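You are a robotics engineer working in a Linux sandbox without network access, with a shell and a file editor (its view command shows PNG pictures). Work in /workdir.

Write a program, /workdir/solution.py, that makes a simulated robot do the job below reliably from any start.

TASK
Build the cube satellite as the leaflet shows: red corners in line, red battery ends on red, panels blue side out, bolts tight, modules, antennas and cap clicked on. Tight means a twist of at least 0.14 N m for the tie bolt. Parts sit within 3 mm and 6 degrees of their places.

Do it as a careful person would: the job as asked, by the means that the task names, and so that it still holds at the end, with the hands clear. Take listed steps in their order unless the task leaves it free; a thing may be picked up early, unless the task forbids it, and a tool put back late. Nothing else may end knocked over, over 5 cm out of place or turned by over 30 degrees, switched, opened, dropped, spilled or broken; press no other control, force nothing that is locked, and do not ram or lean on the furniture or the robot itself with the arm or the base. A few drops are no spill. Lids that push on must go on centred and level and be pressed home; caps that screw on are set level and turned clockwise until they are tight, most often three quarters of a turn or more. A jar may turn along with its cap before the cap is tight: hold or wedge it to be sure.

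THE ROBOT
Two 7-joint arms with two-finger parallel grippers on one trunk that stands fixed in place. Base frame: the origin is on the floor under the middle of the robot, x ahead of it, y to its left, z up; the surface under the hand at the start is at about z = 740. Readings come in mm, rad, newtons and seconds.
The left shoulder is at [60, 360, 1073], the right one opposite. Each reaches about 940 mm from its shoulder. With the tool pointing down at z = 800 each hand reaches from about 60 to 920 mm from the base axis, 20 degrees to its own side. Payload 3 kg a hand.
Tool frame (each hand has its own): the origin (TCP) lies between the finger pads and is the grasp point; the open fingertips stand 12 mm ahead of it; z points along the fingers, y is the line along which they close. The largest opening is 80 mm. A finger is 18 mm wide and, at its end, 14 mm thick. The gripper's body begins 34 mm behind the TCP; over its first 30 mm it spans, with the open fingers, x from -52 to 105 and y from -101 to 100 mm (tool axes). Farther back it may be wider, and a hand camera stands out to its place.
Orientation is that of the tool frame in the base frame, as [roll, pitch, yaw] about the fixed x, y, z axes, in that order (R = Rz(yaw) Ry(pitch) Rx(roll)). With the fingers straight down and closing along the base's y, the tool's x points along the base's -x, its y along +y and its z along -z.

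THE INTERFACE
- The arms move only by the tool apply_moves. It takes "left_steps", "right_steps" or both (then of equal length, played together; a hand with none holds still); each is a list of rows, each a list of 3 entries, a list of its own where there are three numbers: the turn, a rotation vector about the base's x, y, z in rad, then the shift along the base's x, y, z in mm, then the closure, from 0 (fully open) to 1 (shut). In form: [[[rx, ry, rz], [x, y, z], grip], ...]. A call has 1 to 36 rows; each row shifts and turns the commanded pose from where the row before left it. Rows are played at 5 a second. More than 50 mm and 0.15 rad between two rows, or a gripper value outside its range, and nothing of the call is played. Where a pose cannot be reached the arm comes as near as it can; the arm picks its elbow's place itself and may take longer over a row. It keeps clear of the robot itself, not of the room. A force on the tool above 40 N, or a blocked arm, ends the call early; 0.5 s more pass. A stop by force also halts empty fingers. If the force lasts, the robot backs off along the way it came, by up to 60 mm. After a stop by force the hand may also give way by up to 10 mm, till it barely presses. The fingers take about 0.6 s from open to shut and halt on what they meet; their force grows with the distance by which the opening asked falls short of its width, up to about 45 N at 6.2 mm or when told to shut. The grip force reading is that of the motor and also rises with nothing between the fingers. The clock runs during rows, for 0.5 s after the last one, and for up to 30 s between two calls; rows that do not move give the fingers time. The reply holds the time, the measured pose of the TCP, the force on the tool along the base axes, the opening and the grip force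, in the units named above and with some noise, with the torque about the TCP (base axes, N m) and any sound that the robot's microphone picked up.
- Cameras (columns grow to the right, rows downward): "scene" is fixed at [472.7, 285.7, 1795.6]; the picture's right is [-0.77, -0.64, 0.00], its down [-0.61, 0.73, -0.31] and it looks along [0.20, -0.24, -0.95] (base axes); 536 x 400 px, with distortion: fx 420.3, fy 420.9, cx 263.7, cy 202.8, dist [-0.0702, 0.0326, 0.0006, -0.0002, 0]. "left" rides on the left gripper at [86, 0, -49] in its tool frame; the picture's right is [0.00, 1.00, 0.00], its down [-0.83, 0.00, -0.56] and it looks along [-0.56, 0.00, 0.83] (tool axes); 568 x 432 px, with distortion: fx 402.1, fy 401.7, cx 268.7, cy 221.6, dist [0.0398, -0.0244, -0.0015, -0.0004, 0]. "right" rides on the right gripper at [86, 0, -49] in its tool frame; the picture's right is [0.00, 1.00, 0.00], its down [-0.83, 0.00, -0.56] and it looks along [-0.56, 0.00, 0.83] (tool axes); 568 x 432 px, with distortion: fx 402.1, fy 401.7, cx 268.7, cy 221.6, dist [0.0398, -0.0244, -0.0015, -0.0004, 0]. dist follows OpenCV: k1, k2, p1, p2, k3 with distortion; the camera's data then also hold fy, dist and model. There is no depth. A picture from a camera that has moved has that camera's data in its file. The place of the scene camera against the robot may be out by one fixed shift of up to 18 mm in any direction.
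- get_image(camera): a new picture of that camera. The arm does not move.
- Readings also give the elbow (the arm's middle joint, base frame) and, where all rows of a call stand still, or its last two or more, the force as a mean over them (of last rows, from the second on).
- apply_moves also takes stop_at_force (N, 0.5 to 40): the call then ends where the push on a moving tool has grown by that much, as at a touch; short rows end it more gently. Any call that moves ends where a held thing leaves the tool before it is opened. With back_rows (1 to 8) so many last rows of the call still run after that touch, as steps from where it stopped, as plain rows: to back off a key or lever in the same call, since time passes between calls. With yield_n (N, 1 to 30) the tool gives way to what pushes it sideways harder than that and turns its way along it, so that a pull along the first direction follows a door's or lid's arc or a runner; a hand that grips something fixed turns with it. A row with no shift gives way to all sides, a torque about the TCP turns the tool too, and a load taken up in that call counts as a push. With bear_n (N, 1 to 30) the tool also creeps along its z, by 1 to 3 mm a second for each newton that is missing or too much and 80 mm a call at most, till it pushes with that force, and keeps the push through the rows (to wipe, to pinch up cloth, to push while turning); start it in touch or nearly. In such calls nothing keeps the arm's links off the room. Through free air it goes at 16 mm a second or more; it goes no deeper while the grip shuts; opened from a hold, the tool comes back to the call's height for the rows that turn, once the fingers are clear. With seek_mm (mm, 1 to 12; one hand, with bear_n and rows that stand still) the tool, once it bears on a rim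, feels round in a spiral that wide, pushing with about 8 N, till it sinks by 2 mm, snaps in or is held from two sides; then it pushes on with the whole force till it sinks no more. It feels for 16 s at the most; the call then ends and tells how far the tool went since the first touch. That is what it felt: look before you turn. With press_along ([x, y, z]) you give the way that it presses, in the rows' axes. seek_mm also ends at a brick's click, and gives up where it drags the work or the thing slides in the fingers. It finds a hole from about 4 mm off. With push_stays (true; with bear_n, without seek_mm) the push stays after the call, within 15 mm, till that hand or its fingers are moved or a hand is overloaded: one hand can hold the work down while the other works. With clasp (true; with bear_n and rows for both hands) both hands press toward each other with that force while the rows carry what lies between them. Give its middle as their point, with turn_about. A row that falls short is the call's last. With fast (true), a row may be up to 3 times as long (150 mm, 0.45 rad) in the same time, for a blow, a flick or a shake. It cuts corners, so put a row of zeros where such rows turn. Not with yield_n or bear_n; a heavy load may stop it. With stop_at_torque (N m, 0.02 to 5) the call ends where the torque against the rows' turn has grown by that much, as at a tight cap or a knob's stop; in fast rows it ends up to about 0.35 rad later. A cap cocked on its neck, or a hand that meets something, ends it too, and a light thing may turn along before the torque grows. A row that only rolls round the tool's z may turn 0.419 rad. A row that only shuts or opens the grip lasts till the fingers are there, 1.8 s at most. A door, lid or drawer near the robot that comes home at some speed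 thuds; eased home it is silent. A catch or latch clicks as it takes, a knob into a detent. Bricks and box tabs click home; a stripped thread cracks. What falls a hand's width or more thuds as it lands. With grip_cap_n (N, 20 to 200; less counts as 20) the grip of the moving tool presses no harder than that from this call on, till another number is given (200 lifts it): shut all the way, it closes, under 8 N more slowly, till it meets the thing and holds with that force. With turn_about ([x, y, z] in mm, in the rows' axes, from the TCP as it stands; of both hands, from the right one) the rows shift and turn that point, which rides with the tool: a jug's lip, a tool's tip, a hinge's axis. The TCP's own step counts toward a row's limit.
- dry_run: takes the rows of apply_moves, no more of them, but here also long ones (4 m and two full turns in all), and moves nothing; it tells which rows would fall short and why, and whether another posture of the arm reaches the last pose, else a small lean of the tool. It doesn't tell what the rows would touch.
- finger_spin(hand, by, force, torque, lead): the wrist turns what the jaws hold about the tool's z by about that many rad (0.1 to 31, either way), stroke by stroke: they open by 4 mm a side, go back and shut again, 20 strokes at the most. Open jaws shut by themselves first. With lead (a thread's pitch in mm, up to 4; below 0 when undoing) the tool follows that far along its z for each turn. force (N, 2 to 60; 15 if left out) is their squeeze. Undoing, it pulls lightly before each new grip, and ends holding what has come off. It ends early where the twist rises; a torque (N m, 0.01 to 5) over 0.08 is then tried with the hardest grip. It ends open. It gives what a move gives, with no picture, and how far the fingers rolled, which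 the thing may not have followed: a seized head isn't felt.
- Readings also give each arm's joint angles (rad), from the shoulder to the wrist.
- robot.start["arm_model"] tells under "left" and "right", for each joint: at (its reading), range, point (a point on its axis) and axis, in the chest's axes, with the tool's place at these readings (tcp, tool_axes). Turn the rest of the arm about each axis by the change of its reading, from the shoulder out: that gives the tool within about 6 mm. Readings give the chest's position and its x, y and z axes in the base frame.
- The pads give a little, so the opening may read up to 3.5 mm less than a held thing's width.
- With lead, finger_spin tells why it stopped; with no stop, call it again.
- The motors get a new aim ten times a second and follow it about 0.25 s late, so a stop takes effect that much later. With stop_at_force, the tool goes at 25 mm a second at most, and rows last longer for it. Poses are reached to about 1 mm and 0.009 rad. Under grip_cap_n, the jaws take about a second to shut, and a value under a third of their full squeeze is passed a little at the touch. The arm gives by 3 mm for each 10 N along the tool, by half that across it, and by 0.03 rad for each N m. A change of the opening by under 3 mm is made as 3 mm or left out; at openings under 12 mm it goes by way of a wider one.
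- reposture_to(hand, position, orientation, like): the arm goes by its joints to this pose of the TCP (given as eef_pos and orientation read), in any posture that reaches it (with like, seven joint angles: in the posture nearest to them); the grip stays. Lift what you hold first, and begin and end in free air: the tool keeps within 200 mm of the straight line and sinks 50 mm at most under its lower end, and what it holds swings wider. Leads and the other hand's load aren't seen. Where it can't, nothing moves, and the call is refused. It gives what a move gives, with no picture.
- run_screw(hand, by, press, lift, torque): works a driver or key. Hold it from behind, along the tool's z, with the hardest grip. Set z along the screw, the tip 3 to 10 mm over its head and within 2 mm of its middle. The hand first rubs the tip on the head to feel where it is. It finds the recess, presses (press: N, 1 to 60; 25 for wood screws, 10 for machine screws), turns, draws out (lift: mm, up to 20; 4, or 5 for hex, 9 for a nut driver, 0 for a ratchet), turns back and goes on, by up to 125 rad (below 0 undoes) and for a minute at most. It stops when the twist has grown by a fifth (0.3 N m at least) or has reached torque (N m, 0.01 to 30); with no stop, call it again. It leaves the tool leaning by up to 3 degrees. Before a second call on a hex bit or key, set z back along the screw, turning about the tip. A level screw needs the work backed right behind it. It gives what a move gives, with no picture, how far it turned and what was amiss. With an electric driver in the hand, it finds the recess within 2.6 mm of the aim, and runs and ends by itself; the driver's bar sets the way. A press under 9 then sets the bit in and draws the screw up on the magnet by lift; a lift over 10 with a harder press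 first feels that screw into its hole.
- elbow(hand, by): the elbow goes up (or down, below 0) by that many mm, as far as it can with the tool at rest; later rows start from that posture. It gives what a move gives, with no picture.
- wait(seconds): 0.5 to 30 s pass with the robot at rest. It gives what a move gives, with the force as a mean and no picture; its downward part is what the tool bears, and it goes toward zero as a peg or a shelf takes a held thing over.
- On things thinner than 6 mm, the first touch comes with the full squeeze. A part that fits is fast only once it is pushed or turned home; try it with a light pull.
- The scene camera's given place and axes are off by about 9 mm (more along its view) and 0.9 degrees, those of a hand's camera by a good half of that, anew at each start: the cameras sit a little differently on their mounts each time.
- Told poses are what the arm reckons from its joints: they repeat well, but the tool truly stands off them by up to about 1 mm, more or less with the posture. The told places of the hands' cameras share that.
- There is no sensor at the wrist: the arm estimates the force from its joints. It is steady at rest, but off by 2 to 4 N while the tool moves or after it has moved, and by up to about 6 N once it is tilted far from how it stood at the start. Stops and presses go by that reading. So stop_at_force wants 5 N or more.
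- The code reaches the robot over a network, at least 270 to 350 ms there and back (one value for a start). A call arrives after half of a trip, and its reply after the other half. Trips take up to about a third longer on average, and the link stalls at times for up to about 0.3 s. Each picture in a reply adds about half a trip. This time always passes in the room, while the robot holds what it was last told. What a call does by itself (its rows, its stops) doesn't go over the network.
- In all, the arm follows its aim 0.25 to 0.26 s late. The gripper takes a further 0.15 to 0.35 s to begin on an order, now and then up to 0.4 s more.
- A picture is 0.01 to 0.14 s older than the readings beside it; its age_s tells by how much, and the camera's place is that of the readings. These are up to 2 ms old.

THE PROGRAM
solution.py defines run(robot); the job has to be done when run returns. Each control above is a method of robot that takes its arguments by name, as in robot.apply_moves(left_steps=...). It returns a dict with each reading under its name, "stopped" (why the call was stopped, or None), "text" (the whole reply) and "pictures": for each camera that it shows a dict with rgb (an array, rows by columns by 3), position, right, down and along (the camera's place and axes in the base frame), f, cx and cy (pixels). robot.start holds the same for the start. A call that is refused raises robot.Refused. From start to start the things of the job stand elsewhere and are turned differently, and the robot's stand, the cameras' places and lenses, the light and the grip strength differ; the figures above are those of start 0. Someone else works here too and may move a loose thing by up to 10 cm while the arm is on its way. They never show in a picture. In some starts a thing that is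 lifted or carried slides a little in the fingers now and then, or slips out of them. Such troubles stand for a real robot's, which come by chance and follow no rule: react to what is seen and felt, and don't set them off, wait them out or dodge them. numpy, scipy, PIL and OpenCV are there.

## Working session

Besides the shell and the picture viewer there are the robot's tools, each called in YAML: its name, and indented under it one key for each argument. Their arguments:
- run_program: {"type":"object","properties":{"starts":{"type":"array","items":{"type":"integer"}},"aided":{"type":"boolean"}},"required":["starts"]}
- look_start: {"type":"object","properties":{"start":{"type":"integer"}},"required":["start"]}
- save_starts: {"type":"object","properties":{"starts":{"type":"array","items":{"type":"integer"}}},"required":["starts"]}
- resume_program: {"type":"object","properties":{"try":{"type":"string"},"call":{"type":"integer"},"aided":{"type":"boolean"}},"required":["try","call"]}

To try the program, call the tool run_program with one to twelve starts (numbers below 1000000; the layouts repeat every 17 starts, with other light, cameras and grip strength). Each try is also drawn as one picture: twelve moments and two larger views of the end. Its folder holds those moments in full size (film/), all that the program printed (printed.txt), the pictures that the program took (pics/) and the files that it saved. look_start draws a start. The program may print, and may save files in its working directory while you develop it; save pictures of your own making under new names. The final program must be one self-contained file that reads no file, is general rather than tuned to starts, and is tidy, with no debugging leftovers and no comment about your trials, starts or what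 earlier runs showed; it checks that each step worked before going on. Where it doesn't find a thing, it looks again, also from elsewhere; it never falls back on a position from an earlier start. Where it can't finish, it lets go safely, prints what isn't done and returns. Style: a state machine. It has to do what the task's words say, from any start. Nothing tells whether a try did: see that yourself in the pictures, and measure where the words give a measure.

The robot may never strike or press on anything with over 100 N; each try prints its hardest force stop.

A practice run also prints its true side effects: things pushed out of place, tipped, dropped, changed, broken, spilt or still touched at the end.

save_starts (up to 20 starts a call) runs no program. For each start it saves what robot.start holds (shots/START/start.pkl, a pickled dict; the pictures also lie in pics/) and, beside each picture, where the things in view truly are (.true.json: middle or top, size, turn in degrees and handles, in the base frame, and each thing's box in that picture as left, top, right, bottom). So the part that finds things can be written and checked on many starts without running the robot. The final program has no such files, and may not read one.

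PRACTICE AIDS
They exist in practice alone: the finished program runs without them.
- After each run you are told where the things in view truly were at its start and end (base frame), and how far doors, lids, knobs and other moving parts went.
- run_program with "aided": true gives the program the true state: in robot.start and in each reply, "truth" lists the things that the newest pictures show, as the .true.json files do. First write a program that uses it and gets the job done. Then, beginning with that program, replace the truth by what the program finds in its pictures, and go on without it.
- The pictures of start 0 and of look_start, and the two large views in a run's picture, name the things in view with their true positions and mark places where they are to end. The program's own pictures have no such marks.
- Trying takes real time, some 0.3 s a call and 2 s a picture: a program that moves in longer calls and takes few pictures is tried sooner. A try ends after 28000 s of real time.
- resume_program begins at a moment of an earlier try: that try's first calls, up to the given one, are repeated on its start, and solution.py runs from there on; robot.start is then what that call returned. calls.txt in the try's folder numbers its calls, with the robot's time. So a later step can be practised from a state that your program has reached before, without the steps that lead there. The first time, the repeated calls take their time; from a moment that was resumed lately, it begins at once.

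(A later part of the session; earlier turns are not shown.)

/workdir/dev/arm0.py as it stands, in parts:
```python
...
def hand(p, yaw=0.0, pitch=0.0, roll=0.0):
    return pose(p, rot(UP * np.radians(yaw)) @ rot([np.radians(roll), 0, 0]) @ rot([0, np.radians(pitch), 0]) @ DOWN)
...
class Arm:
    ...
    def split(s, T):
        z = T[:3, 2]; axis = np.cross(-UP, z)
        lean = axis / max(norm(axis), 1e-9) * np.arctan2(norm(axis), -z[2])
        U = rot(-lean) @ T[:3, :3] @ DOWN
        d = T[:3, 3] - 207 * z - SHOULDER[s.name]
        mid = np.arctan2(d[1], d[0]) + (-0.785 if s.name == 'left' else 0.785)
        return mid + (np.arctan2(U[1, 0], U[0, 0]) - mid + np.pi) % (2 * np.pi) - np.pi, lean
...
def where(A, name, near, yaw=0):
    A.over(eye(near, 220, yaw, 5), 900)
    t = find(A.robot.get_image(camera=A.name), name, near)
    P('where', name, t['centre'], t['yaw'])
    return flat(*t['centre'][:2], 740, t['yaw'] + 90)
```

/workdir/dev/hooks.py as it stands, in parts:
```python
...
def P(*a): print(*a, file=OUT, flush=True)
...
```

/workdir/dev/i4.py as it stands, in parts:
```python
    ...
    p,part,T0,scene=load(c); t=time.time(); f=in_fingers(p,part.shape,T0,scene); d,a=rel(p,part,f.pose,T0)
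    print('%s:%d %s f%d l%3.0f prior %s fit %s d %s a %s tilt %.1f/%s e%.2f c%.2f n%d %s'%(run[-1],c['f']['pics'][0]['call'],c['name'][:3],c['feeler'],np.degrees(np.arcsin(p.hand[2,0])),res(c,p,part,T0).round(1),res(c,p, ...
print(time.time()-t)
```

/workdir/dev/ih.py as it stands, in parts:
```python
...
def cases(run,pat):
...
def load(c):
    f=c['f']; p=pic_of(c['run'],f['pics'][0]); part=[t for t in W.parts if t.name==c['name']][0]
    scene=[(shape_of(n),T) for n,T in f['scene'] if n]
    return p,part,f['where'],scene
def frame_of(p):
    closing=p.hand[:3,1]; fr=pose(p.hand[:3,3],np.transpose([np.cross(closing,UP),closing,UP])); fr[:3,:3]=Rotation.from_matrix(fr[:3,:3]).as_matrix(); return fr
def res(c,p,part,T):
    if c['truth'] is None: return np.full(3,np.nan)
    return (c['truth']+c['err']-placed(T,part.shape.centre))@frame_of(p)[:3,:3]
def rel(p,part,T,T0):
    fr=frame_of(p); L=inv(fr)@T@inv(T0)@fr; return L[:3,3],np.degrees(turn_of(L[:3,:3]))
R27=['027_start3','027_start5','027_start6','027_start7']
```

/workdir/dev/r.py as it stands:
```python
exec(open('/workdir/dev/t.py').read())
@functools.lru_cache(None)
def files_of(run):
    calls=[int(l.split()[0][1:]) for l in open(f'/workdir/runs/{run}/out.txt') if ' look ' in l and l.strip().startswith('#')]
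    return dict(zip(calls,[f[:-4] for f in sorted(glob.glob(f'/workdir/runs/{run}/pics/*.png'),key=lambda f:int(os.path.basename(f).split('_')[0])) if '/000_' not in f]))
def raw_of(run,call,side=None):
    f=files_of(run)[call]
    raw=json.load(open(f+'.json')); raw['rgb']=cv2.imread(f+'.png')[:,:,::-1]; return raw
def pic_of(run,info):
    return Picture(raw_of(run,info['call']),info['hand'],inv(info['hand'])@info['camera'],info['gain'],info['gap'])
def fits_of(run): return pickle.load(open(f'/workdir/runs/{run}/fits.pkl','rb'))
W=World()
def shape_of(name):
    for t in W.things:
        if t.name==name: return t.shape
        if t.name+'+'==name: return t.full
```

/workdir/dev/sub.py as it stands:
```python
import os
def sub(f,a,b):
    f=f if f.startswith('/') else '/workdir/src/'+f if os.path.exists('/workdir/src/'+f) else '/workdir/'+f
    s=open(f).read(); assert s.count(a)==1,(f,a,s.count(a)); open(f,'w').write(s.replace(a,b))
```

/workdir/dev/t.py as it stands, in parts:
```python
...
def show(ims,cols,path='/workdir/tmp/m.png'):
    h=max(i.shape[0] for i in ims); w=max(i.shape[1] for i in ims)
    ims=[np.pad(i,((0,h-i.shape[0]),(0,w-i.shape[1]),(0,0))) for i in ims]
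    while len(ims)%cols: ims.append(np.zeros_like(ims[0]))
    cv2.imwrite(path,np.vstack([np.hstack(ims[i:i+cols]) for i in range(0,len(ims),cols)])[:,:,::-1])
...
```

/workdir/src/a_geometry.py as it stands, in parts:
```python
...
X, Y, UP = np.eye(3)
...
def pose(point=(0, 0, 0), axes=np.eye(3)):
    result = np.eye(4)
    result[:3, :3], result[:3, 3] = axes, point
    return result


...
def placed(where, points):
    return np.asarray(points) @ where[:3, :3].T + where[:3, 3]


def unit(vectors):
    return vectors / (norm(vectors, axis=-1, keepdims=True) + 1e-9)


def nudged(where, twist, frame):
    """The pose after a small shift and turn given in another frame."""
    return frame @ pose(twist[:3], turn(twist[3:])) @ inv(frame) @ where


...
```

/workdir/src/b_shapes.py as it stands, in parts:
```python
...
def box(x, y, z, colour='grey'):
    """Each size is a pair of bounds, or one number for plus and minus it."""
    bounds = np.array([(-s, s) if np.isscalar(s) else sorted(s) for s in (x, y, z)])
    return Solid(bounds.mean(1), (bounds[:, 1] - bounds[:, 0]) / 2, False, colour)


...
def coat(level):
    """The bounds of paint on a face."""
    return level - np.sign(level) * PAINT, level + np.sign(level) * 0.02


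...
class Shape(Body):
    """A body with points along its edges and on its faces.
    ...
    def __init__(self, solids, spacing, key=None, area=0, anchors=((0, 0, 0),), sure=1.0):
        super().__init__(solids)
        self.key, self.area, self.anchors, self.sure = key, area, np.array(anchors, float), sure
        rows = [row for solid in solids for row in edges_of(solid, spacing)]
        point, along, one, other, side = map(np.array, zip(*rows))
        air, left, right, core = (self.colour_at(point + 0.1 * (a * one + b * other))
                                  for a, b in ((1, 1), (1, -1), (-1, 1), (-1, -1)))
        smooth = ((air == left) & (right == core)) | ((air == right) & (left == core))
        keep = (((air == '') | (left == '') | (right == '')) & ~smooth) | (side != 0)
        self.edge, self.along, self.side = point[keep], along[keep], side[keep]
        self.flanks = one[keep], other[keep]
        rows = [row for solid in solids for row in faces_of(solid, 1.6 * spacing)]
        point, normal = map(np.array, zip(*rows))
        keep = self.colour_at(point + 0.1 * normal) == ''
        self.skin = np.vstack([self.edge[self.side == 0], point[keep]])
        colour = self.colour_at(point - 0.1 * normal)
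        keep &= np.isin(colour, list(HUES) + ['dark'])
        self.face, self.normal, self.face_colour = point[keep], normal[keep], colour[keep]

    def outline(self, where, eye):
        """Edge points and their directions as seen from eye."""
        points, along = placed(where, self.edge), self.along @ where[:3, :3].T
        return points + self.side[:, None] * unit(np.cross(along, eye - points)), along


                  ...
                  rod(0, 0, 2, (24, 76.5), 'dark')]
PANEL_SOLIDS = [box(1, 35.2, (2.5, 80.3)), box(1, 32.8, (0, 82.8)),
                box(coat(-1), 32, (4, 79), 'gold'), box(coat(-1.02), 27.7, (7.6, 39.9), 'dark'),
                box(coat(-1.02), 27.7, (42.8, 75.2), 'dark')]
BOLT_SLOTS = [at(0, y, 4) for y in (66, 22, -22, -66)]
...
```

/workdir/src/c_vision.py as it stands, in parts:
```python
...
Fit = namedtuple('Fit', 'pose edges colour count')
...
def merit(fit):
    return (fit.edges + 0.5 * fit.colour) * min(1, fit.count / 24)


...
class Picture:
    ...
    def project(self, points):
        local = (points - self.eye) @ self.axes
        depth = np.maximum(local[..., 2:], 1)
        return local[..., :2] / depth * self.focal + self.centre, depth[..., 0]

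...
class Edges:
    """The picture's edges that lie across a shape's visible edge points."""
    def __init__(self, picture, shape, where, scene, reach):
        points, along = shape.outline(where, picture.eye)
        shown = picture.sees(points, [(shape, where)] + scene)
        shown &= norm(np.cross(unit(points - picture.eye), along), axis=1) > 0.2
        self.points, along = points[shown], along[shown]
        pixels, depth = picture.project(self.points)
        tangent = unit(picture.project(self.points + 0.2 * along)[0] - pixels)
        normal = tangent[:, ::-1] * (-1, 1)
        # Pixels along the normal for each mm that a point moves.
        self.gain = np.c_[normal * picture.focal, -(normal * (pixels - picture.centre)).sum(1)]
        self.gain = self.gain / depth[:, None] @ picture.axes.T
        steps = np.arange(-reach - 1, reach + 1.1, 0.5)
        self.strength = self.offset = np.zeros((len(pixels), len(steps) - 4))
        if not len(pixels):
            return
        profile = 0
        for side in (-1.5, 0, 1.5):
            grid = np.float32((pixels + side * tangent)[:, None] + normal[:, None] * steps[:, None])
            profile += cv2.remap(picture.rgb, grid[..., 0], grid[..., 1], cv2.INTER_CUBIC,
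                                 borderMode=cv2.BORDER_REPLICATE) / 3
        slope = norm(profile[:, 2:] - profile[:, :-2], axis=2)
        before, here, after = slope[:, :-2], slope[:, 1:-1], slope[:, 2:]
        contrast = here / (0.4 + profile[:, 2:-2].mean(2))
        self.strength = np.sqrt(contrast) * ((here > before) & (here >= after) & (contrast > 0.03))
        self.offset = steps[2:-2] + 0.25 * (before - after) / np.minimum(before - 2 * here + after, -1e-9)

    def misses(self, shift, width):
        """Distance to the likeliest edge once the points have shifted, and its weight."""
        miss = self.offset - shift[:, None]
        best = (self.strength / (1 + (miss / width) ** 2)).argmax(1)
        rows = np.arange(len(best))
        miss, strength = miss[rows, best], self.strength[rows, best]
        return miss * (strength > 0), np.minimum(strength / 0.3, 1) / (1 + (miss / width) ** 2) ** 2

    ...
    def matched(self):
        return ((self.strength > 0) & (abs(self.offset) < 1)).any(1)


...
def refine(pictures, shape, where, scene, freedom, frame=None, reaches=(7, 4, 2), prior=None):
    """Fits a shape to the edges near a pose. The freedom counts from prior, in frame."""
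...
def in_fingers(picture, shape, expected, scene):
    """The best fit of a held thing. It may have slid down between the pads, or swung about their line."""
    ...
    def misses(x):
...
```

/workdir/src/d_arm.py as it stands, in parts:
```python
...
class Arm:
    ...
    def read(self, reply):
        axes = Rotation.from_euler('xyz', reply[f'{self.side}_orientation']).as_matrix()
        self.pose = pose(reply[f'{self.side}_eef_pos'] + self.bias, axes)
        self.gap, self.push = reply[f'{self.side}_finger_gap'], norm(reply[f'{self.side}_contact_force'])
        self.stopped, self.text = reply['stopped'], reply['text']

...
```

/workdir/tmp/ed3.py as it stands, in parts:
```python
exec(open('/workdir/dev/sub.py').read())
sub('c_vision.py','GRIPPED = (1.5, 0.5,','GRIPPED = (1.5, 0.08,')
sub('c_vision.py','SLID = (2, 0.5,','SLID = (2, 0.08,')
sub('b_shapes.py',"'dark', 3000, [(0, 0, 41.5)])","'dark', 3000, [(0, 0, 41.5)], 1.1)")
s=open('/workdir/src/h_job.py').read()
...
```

View /workdir/tmp/m.png

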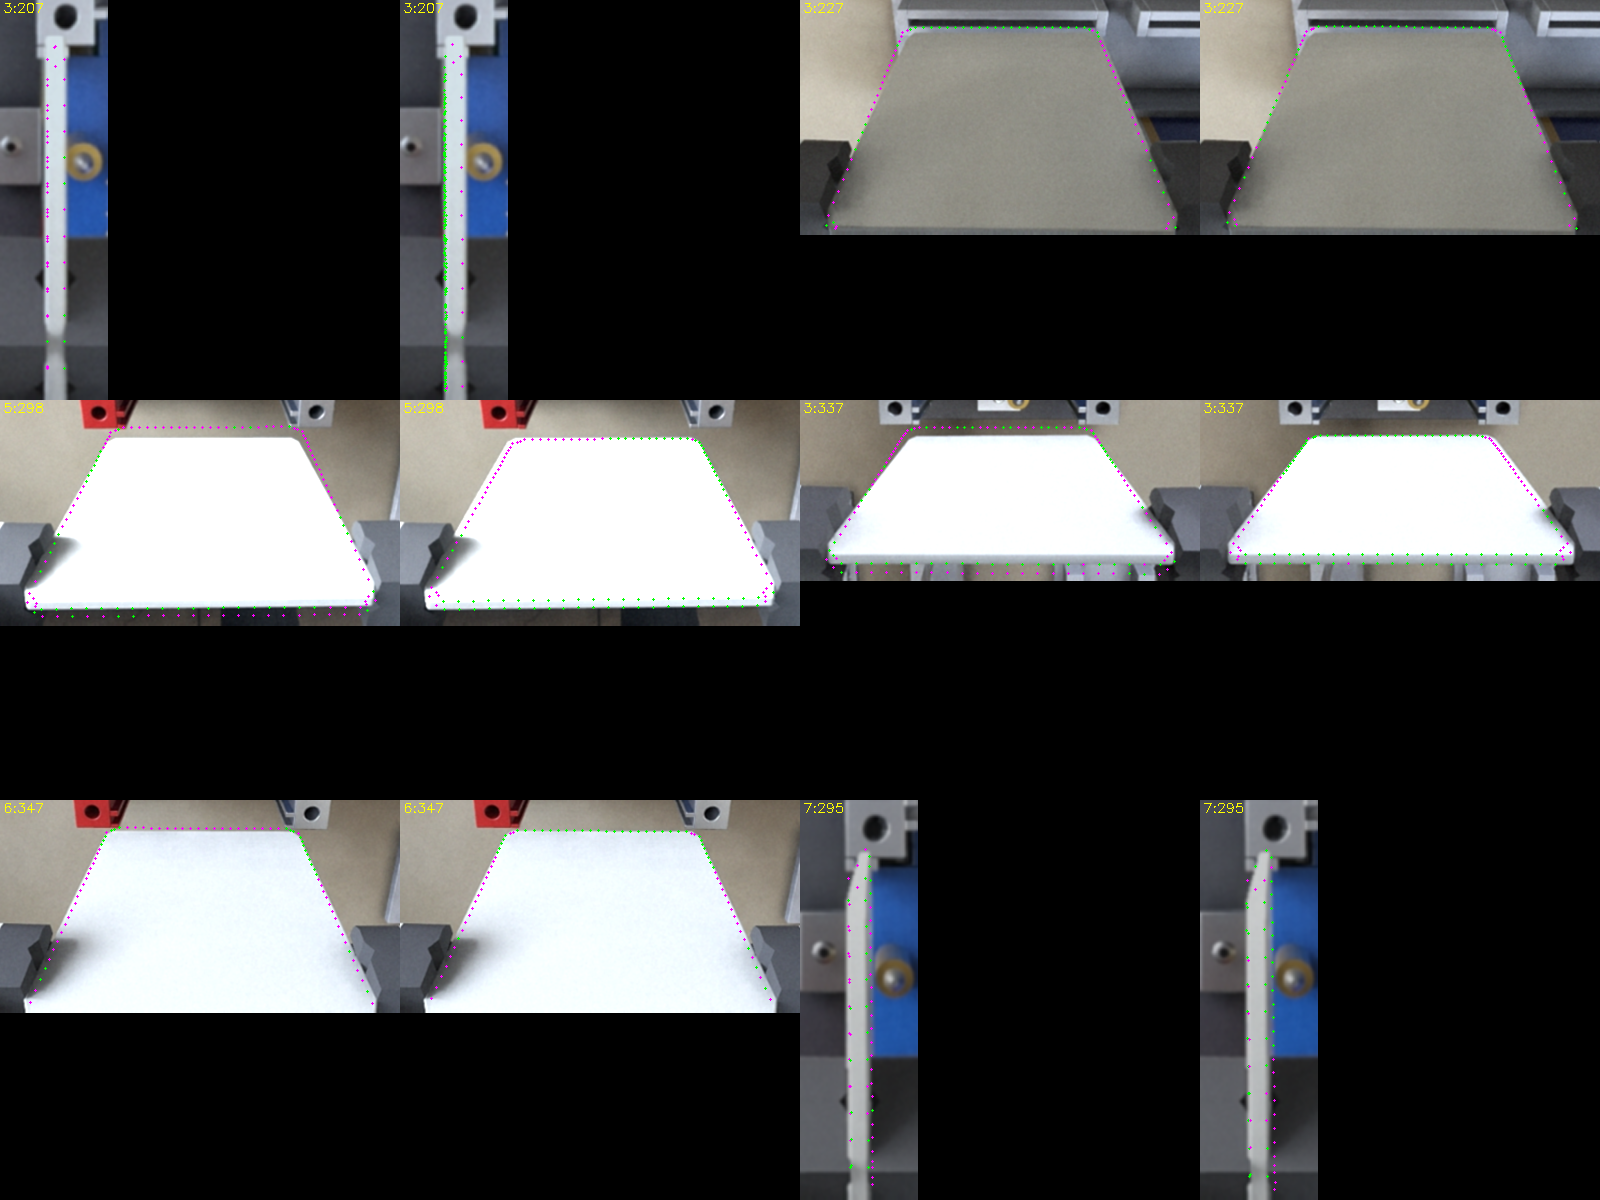

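```bash
cd /workdir; python3 - <<'E'
exec(open('/workdir/dev/sub.py').read())
sub('b_shapes.py','''        self.flanks = one[keep], other[keep]
''','''        self.flanks = (np.where(((left != '') & (right == '') & (side == 0))[:, None], other, one)[keep],
                       np.where(((left == '') & (right != '') & (side == 0))[:, None], one, other)[keep])
''')
sub('b_shapes.py','''        """Edge points and their directions as seen from eye."""
        points, along = placed(where, self.edge), self.along @ where[:3, :3].T
        return points + self.side[:, None] * unit(np.cross(along, eye - points)), along
''','''        """The edge points that face the eye, and their directions."""
        views = unit(placed(inv(where), eye) - self.edge)
        across = np.cross(self.along, views)
        facing = np.maximum(*((flank * views).sum(1) for flank in self.flanks)) > 0.08
        shown = (facing | (self.side != 0)) & (norm(across, axis=1) > 0.2)
        points = self.edge + self.side[:, None] * unit(across)
        return placed(where, points[shown]), self.along[shown] @ where[:3, :3].T
''')
sub('c_vision.py','''        shown &= norm(np.cross(unit(points - picture.eye), along), axis=1) > 0.2
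''','')
E
grep -n "gap" runs/027_start6/out.txt | awk '{for(i=1;i<=NF;i++) if($i=="gap" && $(i+3)>25) print $(i+1)}' | sort -n | uniq -c | awk '$2>60 || $2<3' | tr '\n' ' '
cat > dev/i3.py <<'E'
exec(open('/workdir/dev/ih.py').read())
C=[c for run in R27 for c in cases(run,'panel') if c['feeler']==0 and c['f']['pics'][0]['call'] in (227,304,320,337,339,356,245,261,280,298,297,313,330,347,315)]
D=[load(c) for c in C]; print(len(D))
def mkp(w,h0,h1,t,r=2.5): return Shape([box(t, w, (h0+r, h1-r)), box(t, w-r, (h0, h1)), box(coat(-t), 32, (4, 79), 'gold'), box(coat(-t-.02), 27.7, (7.6, 39.9), 'dark'),box(coat(-t-.02), 27.7, (42.8, 75.2), 'dark')],3)
sh=mkp(35.8,0,82.8,1.2); T=[in_fingers(p,sh,T0,scene).pose for p,part,T0,scene in D]
def score(*a):
    sh=mkp(*a); S=[];Z=[]
    for c,(p,part,T0,scene),T1 in zip(C,D,T):
        f=refine([p],sh,T1,scene,(1,.3,1,.015,.02,.01),frame_of(p),(4,2,2)); e=Edges(p,sh,f.pose,scene,2); S.append(e.misses(np.zeros(len(e.points)),1)[1].mean()); Z.append(np.r_[rel(p,part,f.pose,T0)[0],res(c,p,part,f.pose)])
    return np.mean(S).round(3),np.mean(Z,0),np.std(Z,0)
for a in [(35.2,0,82.8,1),(35.5,0,82.8,1.2),(35.75,0,82.8,1.2),(36,0,82.8,1.2),(36.2,0,82.8,1.2),(35.75,0,82.8,1),(35.75,0,82.8,1.4),(35.75,0,82,1.2),(35.75,0,83.5,1.2),(35.75,0.5,82.8,1.2),(35.75,0,82.8,1.2,4)]: print(a,*score(*a))
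E
python3 dev/i3.py
```

```text
      8 0.0       7 2.0       6 64.3      25 70.4 15
(35.2, 0, 82.8, 1) 0.696 [-0.62 -0.05  0.06  0.12  0.02 -0.07] [0.95 0.05 0.98 0.57 0.5  0.88]
(35.5, 0, 82.8, 1.2) 0.685 [-0.17 -0.02 -0.21 -0.3  -0.02  0.21] [0.83 0.06 1.   0.72 0.49 0.92]
(35.75, 0, 82.8, 1.2) 0.686 [ 0.09 -0.01 -0.43 -0.51 -0.04  0.43] [0.71 0.06 1.06 0.88 0.5  1.03]
(36, 0, 82.8, 1.2) 0.663 [ 0.4  -0.01 -0.7  -0.75 -0.04  0.71] [0.67 0.06 1.1  1.02 0.51 1.13]
(36.2, 0, 82.8, 1.2) 0.642 [ 0.63 -0.   -0.87 -0.91 -0.05  0.87] [0.7  0.06 1.18 1.13 0.53 1.26]
(35.75, 0, 82.8, 1) 0.706 [-0.05 -0.01 -0.35 -0.33 -0.03  0.35] [0.71 0.06 1.01 0.87 0.51 1.  ]
(35.75, 0, 82.8, 1.4) 0.697 [ 0.26 -0.02 -0.42 -0.69 -0.04  0.42] [0.73 0.06 1.12 0.91 0.51 1.12]
(35.75, 0, 82, 1.2) 0.663 [ 0.17 -0.01 -0.22 -0.52 -0.03  0.22] [0.66 0.07 1.03 0.85 0.5  1.03]
(35.75, 0, 83.5, 1.2) 0.692 [ 0.08 -0.02 -0.44 -0.5  -0.04  0.44] [0.71 0.06 1.01 0.9  0.51 1.03]
(35.75, 0.5, 82.8, 1.2) 0.685 [ 0.12 -0.01 -0.53 -0.47 -0.04  0.53] [0.69 0.07 1.1  0.88 0.5  1.09]
(35.75, 0, 82.8, 1.2, 4) 0.675 [ 0.1  -0.01 -0.42 -0.52 -0.04  0.42] [0.7  0.06 0.98 0.86 0.51 0.95]
```

```bash
cd /workdir; python3 - <<'E'
exec(open('/workdir/dev/sub.py').read())
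sub('b_shapes.py','''PANEL_SOLIDS = [box(1, 35.2, (2.5, 80.3)), box(1, 32.8, (0, 82.8)),
                box(coat(-1), 32, (4, 79), 'gold'), box(coat(-1.02), 27.7, (7.6, 39.9), 'dark'),
                box(coat(-1.02), 27.7, (42.8, 75.2), 'dark')]''','''PANEL_SOLIDS = [box(1.1, 35.5, (2.5, 80.3)), box(1.1, 33, (0, 82.8)),
                box(coat(-1.1), 32, (4, 79), 'gold'), box(coat(-1.12), 27.7, (7.6, 39.9), 'dark'),
                box(coat(-1.12), 27.7, (42.8, 75.2), 'dark')]''')
E
cat > dev/i6.py <<'E'
exec(open('/workdir/dev/ih.py').read())
from multiprocessing import Pool
cv2.setNumThreads(1)
C=[c for run in R27 for c in cases(run,'.') if c['feeler']==0]
C=[c for i,c in enumerate(C) if not i or C[i-1].get('res')=='in' or C[i-1]['name']!=c['name']]
def allfits(a):
    c,G=a; picture,part,expected,scene=load(c); shape=part.shape
    closing = unit(picture.hand[:3, 1] * (1, 1, 0))
    frame = pose(picture.hand[:3, 3], np.transpose([np.cross(closing, UP), closing, UP]))
    points = placed(expected, shape.skin)
    swings = np.radians(np.linspace(-8, 8, 2 * int(norm(points - frame[:3, 3], axis=1).max() / 22) + 1)); out=[]
    for slide in (0,2,-2,-4,-6,-8):
        for swing in swings-swings.mean():
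            f=refine([picture], shape, nudged(expected, np.array([0, 0, slide, 0, swing, 0]), frame), scene, G, frame, (4, 2, 2))
            e=Edges(picture,shape,f.pose,scene,2)
            out.append(dict(slide=slide,swing=np.degrees(swing),fit=tuple(f),soft=e.misses(np.zeros(len(e.points)),1)[1].mean() if len(e.points) else 0,rel=rel(picture,part,f.pose,expected),res=res(c,picture,part,f.pose),moved=norm(placed(f.pose,shape.skin)-points,axis=1).mean()))
    return dict(id='%s:%d'%(c['run'][-1],c['f']['pics'][0]['call']),name=c['name'],prior=res(c,picture,part,expected),fits=out,tilt=c.get('tilt'),out=c.get('res'))
if __name__=='__main__':
    R={}
    for G in eval(sys.argv[1]):
        with Pool(2) as P: R[G]=P.map(allfits,[(c,G) for c in C])
    pickle.dump(R,open('/workdir/tmp/ih.pkl','wb')); print(len(C))
E
time OMP_NUM_THREADS=1 python3 dev/i6.py "[(0.6,0.1,0.6,0.012,0.008,0.01),(0.3,0.1,0.15,0.012,0.008,0.01),(0.15,0.08,0.1,0.008,0.005,0.008)]"
cat > dev/i7.py <<'E'
exec(open('/workdir/dev/t.py').read())
R=pickle.load(open('/workdir/tmp/ih.pkl','rb'))
for G,cs in R.items():
  for lab,key in (('m.03',lambda f:merit(Fit(*f['fit']))-.03*np.sqrt(f['moved'])),('slide.12',lambda f:merit(Fit(*f['fit']))-.12*(f['slide']!=0)-.01*abs(f['swing'])),('soft.1',lambda f:f['soft']+.5*f['fit'][2]-.1*(f['slide']!=0)-.01*abs(f['swing']))):
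    s='%s %-8s'%(G[:3],lab); bad=[]
    for kinds in (('orange','purple'),('panel',),('bolt',),('cell',),('yellow','green','blue','top')):
        sel=[c for c in cs if c['name'].split()[0] in kinds]; B=[max(c['fits'],key=key) for c in sel]; r=np.array([b['res'] for b in B]); p=np.array([c['prior'] for c in sel])
        s+=' | %s x%.2f±%.2f z±%.2f'%(kinds[0][:3],np.nanmean(r[:,0]),np.nanstd(r[:,0]),np.nanstd(r[:,2]))
        if lab=='m.03' and G==list(R)[0]: print(kinds,len(sel),'prior',np.nanmean(p,0),np.nanstd(p,0))
        bad+=['%s%s%d'%(c['id'],c['name'][0],b['slide']) for c,b in zip(sel,B) if b['slide']]
    print(s); print('    ',len(bad),' '.join(bad[:14]))
E
python3 dev/i7.py
```

```text
66
('orange', 'purple') 10 prior [-0.54 -0.29  0.19] [0.81 0.3  0.71]
('panel',) 17 prior [ 0.14  0.12 -0.03] [0.92 0.46 0.83]
('bolt',) 12 prior [-0.16  0.24  0.63] [0.63 0.4  0.48]
('cell',) 12 prior [-0.4  -0.23  0.41] [0.54 0.46 0.53]
('yellow', 'green', 'blue', 'top') 15 prior [-0.04  0.04  0.53] [0.57 0.44 0.39]
(0.6, 0.1, 0.6) m.03     | ora x0.20±0.91 z±1.01 | pan x-0.11±1.17 z±1.13 | bol x-0.66±2.03 z±0.43 | cel x-0.44±0.61 z±0.59 | yel x-0.13±0.46 z±0.45
     11 7:268p2 3:337p2 3:356p-2 5:225p2 5:298p-2 6:277p2 6:313p-2 6:347p2 5:118c2 6:108c2 5:317t2
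(0.6, 0.1, 0.6) slide.12 | ora x-0.03±0.74 z±0.74 | pan x0.15±1.50 z±0.77 | bol x-0.66±2.03 z±0.43 | cel x-0.42±0.50 z±0.48 | yel x-0.13±0.46 z±0.43
     2 3:356p-2 5:118c2
(0.6, 0.1, 0.6) soft.1   | ora x-0.20±0.60 z±0.71 | pan x0.16±1.33 z±0.77 | bol x-0.61±0.57 z±0.45 | cel x-0.42±0.45 z±0.62 | yel x-0.13±0.46 z±0.43
     1 3:356p-2
(0.3, 0.1, 0.15) m.03     | ora x0.21±0.92 z±1.35 | pan x-0.02±1.20 z±1.61 | bol x-1.26±2.03 z±0.50 | cel x-0.51±0.87 z±0.47 | yel x-0.10±0.51 z±0.78
     12 3:176p-2 5:198p2 7:268p2 3:337p-4 3:356p-2 5:225p2 6:277p2 6:313p-2 6:347p2 7:315p-2 5:59y2 5:317t2
(0.3, 0.1, 0.15) slide.12 | ora x-0.09±0.63 z±0.84 | pan x0.08±1.02 z±1.30 | bol x-0.47±1.28 z±0.48 | cel x-0.51±0.87 z±0.47 | yel x-0.15±0.48 z±0.39
     5 5:198p2 3:337p-4 3:356p2 6:313p-2 6:347p2
(0.3, 0.1, 0.15) soft.1   | ora x-0.30±0.77 z±0.79 | pan x0.10±1.30 z±0.98 | bol x-0.73±1.46 z±0.48 | cel x-0.44±0.83 z±0.48 | yel x-0.15±0.48 z±0.39
     5 5:198p2 3:337p-2 3:356p2 6:313p-2 6:347p2
(0.15, 0.08, 0.1) m.03     | ora x-0.05±0.49 z±1.05 | pan x0.64±1.63 z±1.35 | bol x-0.95±2.25 z±0.88 | cel x-0.28±0.88 z±1.08 | yel x-0.07±0.53 z±0.52
     15 3:176p-2 5:198p2 6:231p2 3:337p-2 3:356p2 5:245p-2 5:298p-2 6:277p2 6:313p-2 6:347p2 3:404b2 3:559b-2 6:108c2 7:99c2
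(0.15, 0.08, 0.1) slide.12 | ora x-0.19±0.44 z±0.78 | pan x0.39±1.38 z±0.93 | bol x-1.08±2.09 z±0.48 | cel x-0.43±0.91 z±0.45 | yel x-0.07±0.53 z±0.38
     6 5:198p2 6:231p2 3:356p2 5:298p-2 6:313p-2 6:347p2
(0.15, 0.08, 0.1) soft.1   | ora x-0.53±0.69 z±0.78 | pan x0.32±1.22 z±1.03 | bol x-1.07±1.46 z±0.48 | cel x-0.43±0.91 z±0.45 | yel x-0.07±0.53 z±0.38
     5 5:198p2 5:225p2 5:298p-2 6:313p-2 6:347p2
real	1m16.464s
user	2m28.955s
sys	0m1.160s
```

```bash
cd /workdir; python3 dev/lo.py "bolt" 027_start3 | cut -c1-170; python3 dev/lo.py "panel" 027_start3 027_start7 | cut -c1-170
```

```text
== 027_start3
1033 bolt #388 l y-135 l6 err[-0.1 -0.3 0.1] inh[-5.44 -0.21 54.77] f0 T-M(0.6 0.4 0.6) tilt 1 > 812.5 142.1 956.0 F[0 -1 1] > 812.3 142.5 887.8 F[0 -1 0] IN 19.9
1073 bolt #404 l y165 l12 err[ 0.4 -0.3 0.4] inh[-11.67 -0.12 55.59] f0 T-M(0.8 -0.6 -0.2) tilt 1 > 813.6 56.6 957.8 F[1 1 -2] > 813.5 56.6 889.9 F[2 1 1] IN 20.0
1114 bolt #421 r y150 l6 err[ 0.2 -0. -0.1] inh[-9.38 -0.21 56.54] f0 T-M(2.9 -2.4 2.2) tilt 0 > 728.5 56.7 963.0 F[0 3 4]! X
1127 bolt #425 r y150 l8 err[ 0.3 0. -0.1] inh[-9.52 -0.21 56.53] f1 T-M(3.7 -2.4 1.7) tilt 2 > 728.3 56.7 963.0 F[0 0 2]! X
1140 bolt #429 r y150 l9 err[ 0.2 -0.2 0. ] inh[-9.53 -0.19 56.53] f2 T-M(3.3 -2.6 1.7) tilt 3 > 727.3 57.0 963.1 F[-1 -1 2]! X
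1153 bolt #433 r y150 l9 err[ 0.1 0. -0.1] inh[-9.54 -0.17 56.52] f3 T-M(3.5 -2.2 2.3) tilt 3 > 729.2 56.7 963.3 F[1 2 2]! X
1166 bolt #437 r y150 l9 err[ 0.2 -0.1 -0.1] inh[-9.59 -0.16 56.52] f4 T-M(3.6 -2.5 2.3) tilt 3 > 727.6 55.8 963.1 F[0 2 2]! X
1179 bolt #441 r y150 l9 err[ 0. -0.2 -0. ] inh[-9.61 -0.15 56.52] f5 T-M(3.3 -2.9 1.8) tilt 3 > 728.4 57.6 963.0 F[0 2 1]! X
1192 bolt #445 r y150 l9 err[ 0.2 -0.1 0.1] inh[-9.63 -0.13 56.51] f6 T-M(3.3 -2.7 2.2) tilt 3 > 726.7 58.0 963.0 F[1 1 1]! X
1205 bolt #449 r y150 l9 err[ 0.6 -0. 0.3] inh[-9.63 -0.13 56.51] f7 T-M(2.9 -2.3 2.2) tilt 2 > 730.4 55.8 962.9 F[0 0 2]! X
1218 bolt #453 r y150 l9 err[ 0.2 -0.1 0.1] inh[-9.63 -0.12 56.51] f8 T-M(3.5 -2.2 2.3) tilt 2 > 727.3 55.7 963.1 F[1 0 3]! X
1231 bolt #457 r y150 l9 err[ 0. -0.2 -0.2] inh[-9.62 -0.13 56.51] f9 T-M(3.9 -3.0 2.5) tilt 2 > 729.3 57.9 963.0 F[0 0 3]! X
1247 bolt #462 r y0 l9 inh[-9.61 -0.14 56.52] f0 T-M(-4.4 -1.0 2.4) tilt 2 > 730.2 -181.2 896.1 F[2 0 2]! X
1260 bolt #466 r y0 l9 inh[-9.28 -0.16 56.56] f1 T-M(-4.6 -0.4 2.5) tilt 3 > 729.6 -180.7 896.1 F[0 1 2]! X
1273 bolt #470 r y0 l8 inh[-9.28 -0.16 56.56] f2 T-M(-4.9 -0.7 2.4) tilt 3 > 730.8 -181.0 895.8 F[1 3 2]! X
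1286 bolt #474 r y0 l9 inh[-9.39 -0.19 56.54] f3 T-M(-5.2 -0.4 1.8) tilt 4 > 728.5 -181.0 895.9 F[0 0 1]! X
1299 bolt #478 r y-0 l8 inh[-9.25 -0.21 56.56] f4 T-M(-5.4 -0.3 2.3) tilt 4 > 729.5 -181.2 895.7 F[1 1 2]! X
1312 bolt #482 r y0 l9 inh[-9.18 -0.22 56.58] f5 T-M(-6.4 0.0 2.4) tilt 5 > 730.5 -181.4 895.8 F[2 0 0]! X
1325 bolt #486 r y0 l8 inh[-8.94 -0.25 56.61] f6 T-M(-5.9 -1.3 2.3) tilt 5 > 731.3 -180.5 895.6 F[2 1 1]! X
1338 bolt #490 r y0 l9 inh[-9.22 -0.24 56.56] f7 T-M(-6.7 -0.4 2.7) tilt 6 > 728.0 -181.3 895.6 F[2 1 3]! X
1351 bolt #494 r y0 l8 inh[-8.94 -0.25 56.61] f8 T-M(-6.6 -1.0 1.9) tilt 6 > 731.0 -179.1 895.7 F[1 2 1]! X
1364 bolt #498 r y-0 l8 inh[-8.8 -0.26 56.63] f9 T-M(-7.4 -0.8 2.3) tilt 6 > 731.1 -182.0 895.5 F[0 2 2]! X
1380 bolt #503 r y-0 l9 inh[-8.83 -0.28 56.63] f0 T-M(-7.5 0.0 3.1) tilt 7 > 729.6 -181.1 890.1 F[0 0 1] > 729.3 -181.0 866.7 F[-2 1 0] IN 9.8
1526 bolt #559 r y150 l6 err[ 0.2 -0.2 0.1] inh[-4.74 -0.04 54.85] f0 T-M(0.2 -0.7 -0.4) tilt 0 > 726.0 57.0 956.0 F[1 0 0] > 725.9 57.3 887.7 F[-1 0 1] IN 19.8
== 027_start3
531 panel #207 r y180 l36 err[ 0.4 -0. -0.4] inh[-18.39 -0.45 28.34] f0 T-M(0.9 -0.6 -0.3) tilt 1 > 769.5 146.5 914.3 F[-2 2 2] > 768.7 146.8 872.4 F[-3 4 1] IN 35.7
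577 panel #227 r y0 l6 inh[-1.67 0.16 32.88] f0 T-M(1.3 -0.3 0.4) tilt 3 > 823.9 -215.7 834.3 F[1 0 2]! X
590 panel #231 r y0 l7 inh[-1.16 0.21 32.91] f1 T-M(0.9 0.0 0.7) tilt 2 > 823.7 -215.4 834.4 F[1 0 3]! X
603 panel #235 r y1 l6 inh[-0.83 0.15 32.92] f2 T-M(2.1 -0.4 -0.4) tilt 3 > 824.7 -216.1 834.3 F[0 2 2]! X
616 panel #239 r y1 l6 inh[-0.83 0.15 32.92] f3 T-M(2.1 0.1 0.7) tilt 3 > 822.9 -215.6 834.3 F[0 1 2]! X
629 panel #243 r y1 l6 inh[-1.11 0.2 32.89] f4 T-M(1.8 -0.4 0.2) tilt 3 > 823.6 -214.7 834.1 F[0 0 3]! X
642 panel #247 r y1 l7 inh[-0.95 0.18 32.93] f5 T-M(1.9 0.1 0.5) tilt 2 > 824.1 -215.8 834.1 F[0 0 1]! X
655 panel #251 r y1 l6 inh[-0.63 0.11 32.93] f6 T-M(1.9 0.3 -0.2) tilt 3 > 825.7 -216.2 834.1 F[0 0 2]! X
668 panel #255 r y1 l6 inh[-0.63 0.11 32.93] f7 T-M(2.6 0.4 0.5) tilt 3 > 822.3 -215.0 834.3 F[0 2 3]! X
681 panel #259 r y1 l6 inh[-1.19 0.23 32.88] f8 T-M(1.1 -0.6 0.4) tilt 3 > 823.6 -213.9 834.2 F[-1 0 2]! X
694 panel #263 r y0 l6 inh[-0.68 0.1 32.93] f9 T-M(2.0 0.2 -0.1) tilt 3 > 824.1 -217.6 834.3 F[0 0 3]! X
710 panel #268 r y-179 l6 inh[-1.38 0.15 27.93] f0 T-M(-0.4 -1.2 -5.0) tilt 3
720 panel #270 r y-179 l6 inh[-0.89 0.14 27.99] f0 T-M(-1.2 -1.4 -4.7) tilt 3 X
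736 panel #274 r y-179 l6 inh[-1.5 0.2 27.92] f0 T-M(-0.8 -0.9 -4.7) tilt 3 > 820.7 -122.8 834.0 F[1 3 5]! X
749 panel #278 r y-180 l6 inh[-3.29 0.28 33.01] f1 T-M(-0.8 -1.2 1.2) tilt 4
759 panel #280 r y-180 l8 inh[-2.66 0.21 33.07] f1 T-M(-0.9 -1.0 0.6) tilt 3 > 819.4 -123.9 834.3 F[1 2 4]! X
772 panel #284 r y-180 l8 inh[-2.82 0.23 33.06] f2 T-M(-0.6 -1.0 0.5) tilt 3 > 818.5 -123.8 834.1 F[1 3 3]! X
785 panel #288 r y-179 l8 inh[-3.9 0.42 32.94] f3 T-M(0.7 -0.8 0.5) tilt 3 > 820.0 -123.4 824.0 F[1 1 3] > 819.9 -123.5 817.9 F[-1 0 4] IN -0.6
823 panel #304 r y1 l6 inh[-3.28 0.12 32.49] f0 T-M(-0.4 -0.1 -0.3) tilt 1 > 821.1 -216.0 822.6 F[0 2 1] > 821.2 -216.2 818.4 F[0 0 6] IN 0.1
861 panel #320 r y-180 l36 err[0.3 0.4 0.2] inh[-17. -0.06 26.7 ] f0 T-M(-0.8 -0.6 0.0) tilt 0 > 814.7 100.9 912.0 F[1 1 1] > 815.0 100.7 872.0 F[-1 1 1] IN 36.9
902 panel #337 r y-90 l24 err[-0.1 0.4 -0.6] inh[-12.89 0.28 30.47] f0 T-M(0.3 -0.3 0.5) tilt 4
912 panel #339 r y-91 l28 err[ 0. 0.4 -0.3] inh[-12.83 0.36 30.46] f0 T-M(-0.6 -0.3 0.0) tilt 1 > 770.3 50.8 913.0 F[1 3 1] > 769.9 51.2 872.3 F[0 3 2] IN 36.3
953 panel #356 r y-180 l12 err[-0.1 0.9 -0.2] inh[-6.05 0.34 33.22] f0 T-M(-0.2 -1.2 0.3) tilt 2 > 721.6 100.5 913.2 F[0 1 3] > 721.5 100.3 873.0 F[2 1 2] IN 36.2
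== 027_start7
768 panel #295 r y180 l36 err[-0.5 0.5 0.1] inh[-18.49 0.09 28.28] f0 T-M(-0.5 -0.7 0.1) tilt 2 > 768.0 146.4 914.4 F[0 1 0] > 768.1 146.3 873.9 F[0 1 3] IN 36.7
814 panel #315 r y1 l6 inh[-3.35 0.07 33.12] f0 T-M(1.1 0.2 0.5) tilt 1 > 821.3 -215.4 834.6 F[1 -3 2]! X
827 panel #319 r y0 l6 inh[-3.22 0.06 33.16] f1 T-M(1.0 -0.7 0.5) tilt 1 > 821.2 -215.9 834.7 F[1 -2 3]! X
840 panel #323 r y1 l6 inh[-3.08 0.05 33.21] f2 T-M(1.6 -0.2 0.1) tilt 1 > 821.3 -215.8 834.5 F[0 -1 3]! X
853 panel #327 r y0 l6 inh[-2.94 0.01 33.23] f3 T-M(1.2 -0.2 0.3) tilt 1 > 819.3 -216.1 824.2 F[-3 -1 1] > 819.5 -215.8 818.4 F[-4 -3 6] IN -0.3
```

```bash
cd /workdir; python3 - <<'E'
s=open('dev/i6.py').read()
s=s.replace("out.append(dict(slide=slide,","w=e.misses(np.zeros(len(e.points)),1)[1] if len(e.points) else np.zeros(0); cr=abs(unit(e.gain)@closing)<.7\n            out.append(dict(cr=(w[cr].sum(),cr.sum()),le=(w[~cr].sum(),(~cr).sum()),slide=slide,")
open('dev/i6.py','w').write(s)
s=open('dev/i7.py').read()
a=s.index("  for lab,key in"); b=s.index("    s='%s %-8s'")
s=s[:a]+"""  sc=lambda f,a,n,ps,pw:a*(f['cr'][0]+.5*n)/(f['cr'][1]+n)+(1-a)*(f['le'][0]+.5*n)/(f['le'][1]+n)-ps*(f['slide']!=0)-pw*abs(f['swing'])
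  for lab in ((.7,10,.15,.01),(.7,10,.15,.02),(.85,10,.15,.015),(.85,10,.22,.015)):
    key=lambda f:sc(f,*lab)
"""+s[b:].replace("'%s %-8s'%(G[:3],lab)","'%s %s'%(G[:3],lab)").replace("bad+=['%s%s%d'%(c['id'],c['name'][0],b['slide']) for c,b in zip(sel,B) if b['slide']]","bad+=['%s%s%d/%.0f(%s)'%(c['id'],c['name'][0],b['slide'],b['rel'][1][1],c['tilt']) for c,b in zip(sel,B) if b['slide'] or abs(b['rel'][1][1])>1.4]")
open('dev/i7.py','w').write(s)
E
OMP_NUM_THREADS=1 python3 dev/i6.py "[(0.3,0.1,0.3,0.012,0.008,0.01),(0.5,0.1,0.3,0.012,0.015,0.01)]"; python3 dev/i7.py
```

```text
66
(0.3, 0.1, 0.3) (0.7, 10, 0.15, 0.01) | ora x-0.26±0.60 z±0.65 | pan x-0.12±0.97 z±0.91 | bol x-0.61±0.54 z±0.46 | cel x-0.35±0.74 z±0.53 | yel x-0.12±0.48 z±0.45
     16 5:149o0/8(0.0) 5:198p0/8(1.0) 6:231p0/8(0.0) 3:337p0/-3(4.0) 3:356p2/-0(2.0) 5:245p0/2(1.0) 5:298p0/-3(5.0) 6:347p2/-0(2.0) 7:295p0/-3(2.0) 3:388b0/-1(1.0) 3:421b0/-1(0.0) 5:332b0/-2(1.0) 5:354b0/2(1.0) 6:379b0/-2(0.0)
(0.3, 0.1, 0.3) (0.7, 10, 0.15, 0.02) | ora x-0.56±0.78 z±0.76 | pan x-0.03±1.02 z±0.91 | bol x-0.73±0.55 z±0.46 | cel x-0.35±0.74 z±0.53 | yel x-0.12±0.48 z±0.45
     11 3:337p0/-3(4.0) 3:356p2/-0(2.0) 5:245p0/2(1.0) 5:298p0/-3(5.0) 6:347p2/-0(2.0) 3:388b0/-1(1.0) 3:421b0/-1(0.0) 5:332b0/-2(1.0) 6:379b0/-2(0.0) 5:118c0/8(18.0) 5:59y0/2(0.0)
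(0.3, 0.1, 0.3) (0.85, 10, 0.15, 0.015) | ora x-0.23±0.77 z±0.98 | pan x-0.12±0.97 z±0.91 | bol x-0.61±0.54 z±0.46 | cel x-0.35±0.74 z±0.53 | yel x-0.12±0.48 z±0.45
     16 3:176p-2/8(0.0) 5:198p0/8(1.0) 6:231p0/8(0.0) 3:337p0/-3(4.0) 3:356p2/-0(2.0) 5:245p0/2(1.0) 5:298p0/-3(5.0) 6:347p2/-0(2.0) 7:295p0/-3(2.0) 3:388b0/-1(1.0) 3:421b0/-1(0.0) 5:332b0/-2(1.0) 5:354b0/2(1.0) 6:379b0/-2(0.0)
(0.3, 0.1, 0.3) (0.85, 10, 0.22, 0.015) | ora x-0.38±0.71 z±0.69 | pan x-0.12±0.97 z±0.91 | bol x-0.61±0.54 z±0.46 | cel x-0.35±0.74 z±0.53 | yel x-0.12±0.48 z±0.45
     15 5:198p0/8(1.0) 6:231p0/8(0.0) 3:337p0/-3(4.0) 3:356p2/-0(2.0) 5:245p0/2(1.0) 5:298p0/-3(5.0) 6:347p2/-0(2.0) 7:295p0/-3(2.0) 3:388b0/-1(1.0) 3:421b0/-1(0.0) 5:332b0/-2(1.0) 5:354b0/2(1.0) 6:379b0/-2(0.0) 5:118c0/8(18.0)
(0.5, 0.1, 0.3) (0.7, 10, 0.15, 0.01) | ora x-0.32±0.62 z±0.67 | pan x-0.10±1.10 z±0.79 | bol x-0.79±0.65 z±0.45 | cel x-0.53±0.53 z±0.57 | yel x-0.13±0.47 z±0.43
     9 5:149o0/8(0.0) 5:198p0/8(1.0) 6:231p0/8(0.0) 3:337p0/-2(4.0) 5:245p0/2(1.0) 5:298p0/-3(5.0) 3:388b0/-1(1.0) 5:332b0/-2(1.0) 5:59y0/2(0.0)
(0.5, 0.1, 0.3) (0.7, 10, 0.15, 0.02) | ora x-0.57±0.78 z±0.75 | pan x-0.10±1.10 z±0.79 | bol x-0.72±0.62 z±0.45 | cel x-0.53±0.53 z±0.57 | yel x-0.13±0.47 z±0.43
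     6 3:337p0/-2(4.0) 5:245p0/2(1.0) 5:298p0/-3(5.0) 3:388b0/-1(1.0) 5:332b0/-2(1.0) 5:59y0/2(0.0)
(0.5, 0.1, 0.3) (0.85, 10, 0.15, 0.015) | ora x-0.43±0.73 z±0.71 | pan x-0.10±1.10 z±0.79 | bol x-0.52±1.05 z±0.45 | cel x-0.53±0.53 z±0.57 | yel x-0.13±0.47 z±0.43
     8 5:198p0/8(1.0) 6:231p0/8(0.0) 3:337p0/-2(4.0) 5:245p0/2(1.0) 5:298p0/-3(5.0) 3:388b0/2(1.0) 5:332b0/-2(1.0) 5:59y0/2(0.0)
(0.5, 0.1, 0.3) (0.85, 10, 0.22, 0.015) | ora x-0.43±0.73 z±0.71 | pan x-0.10±1.10 z±0.79 | bol x-0.52±1.05 z±0.45 | cel x-0.53±0.53 z±0.57 | yel x-0.13±0.47 z±0.43
     8 5:198p0/8(1.0) 6:231p0/8(0.0) 3:337p0/-2(4.0) 5:245p0/2(1.0) 5:298p0/-3(5.0) 3:388b0/2(1.0) 5:332b0/-2(1.0) 5:59y0/2(0.0)
```

```bash
cd /workdir; cat > dev/i8.py <<'E'
exec(open('/workdir/dev/ih.py').read())
ims=[]
for run in R27:
  for c in cases(run,'bolt'):
    if c['feeler'] or 425<c['f']['pics'][0]['call']<520 and run[-1]=='3': continue
    p,part,T0,scene=load(c); T=refine([p],part.shape,T0,scene,(.3,.1,.3,.012,.002,.01),frame_of(p),(4,2,2)).pose
    uv=p.project(placed(T,[(0,0,4)]))[0][0]; lo=(uv-(12,20)).astype(int); z=8
    im=cv2.resize(np.uint8(np.clip(p.rgb*130,0,255))[lo[1]:lo[1]+40,lo[0]:lo[0]+24],None,fx=z,fy=z,interpolation=cv2.INTER_CUBIC)
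    e=Edges(p,part.shape,T,[],2)
    for q,o in zip((p.project(e.points)[0]-lo+.5)*z-.5,e.matched()): cv2.circle(im,(int(round(q[0])),int(round(q[1]))),2,(0,255,0) if o else (255,0,255),-1)
    cv2.putText(im,'%s:%d %s'%(run[-1],c['f']['pics'][0]['call'],c.get('tilt')),(3,12),0,0.45,(255,255,0),1); ims.append(im)
show(ims,6)
E
python3 dev/i8.py
```

```text
(no output)
```

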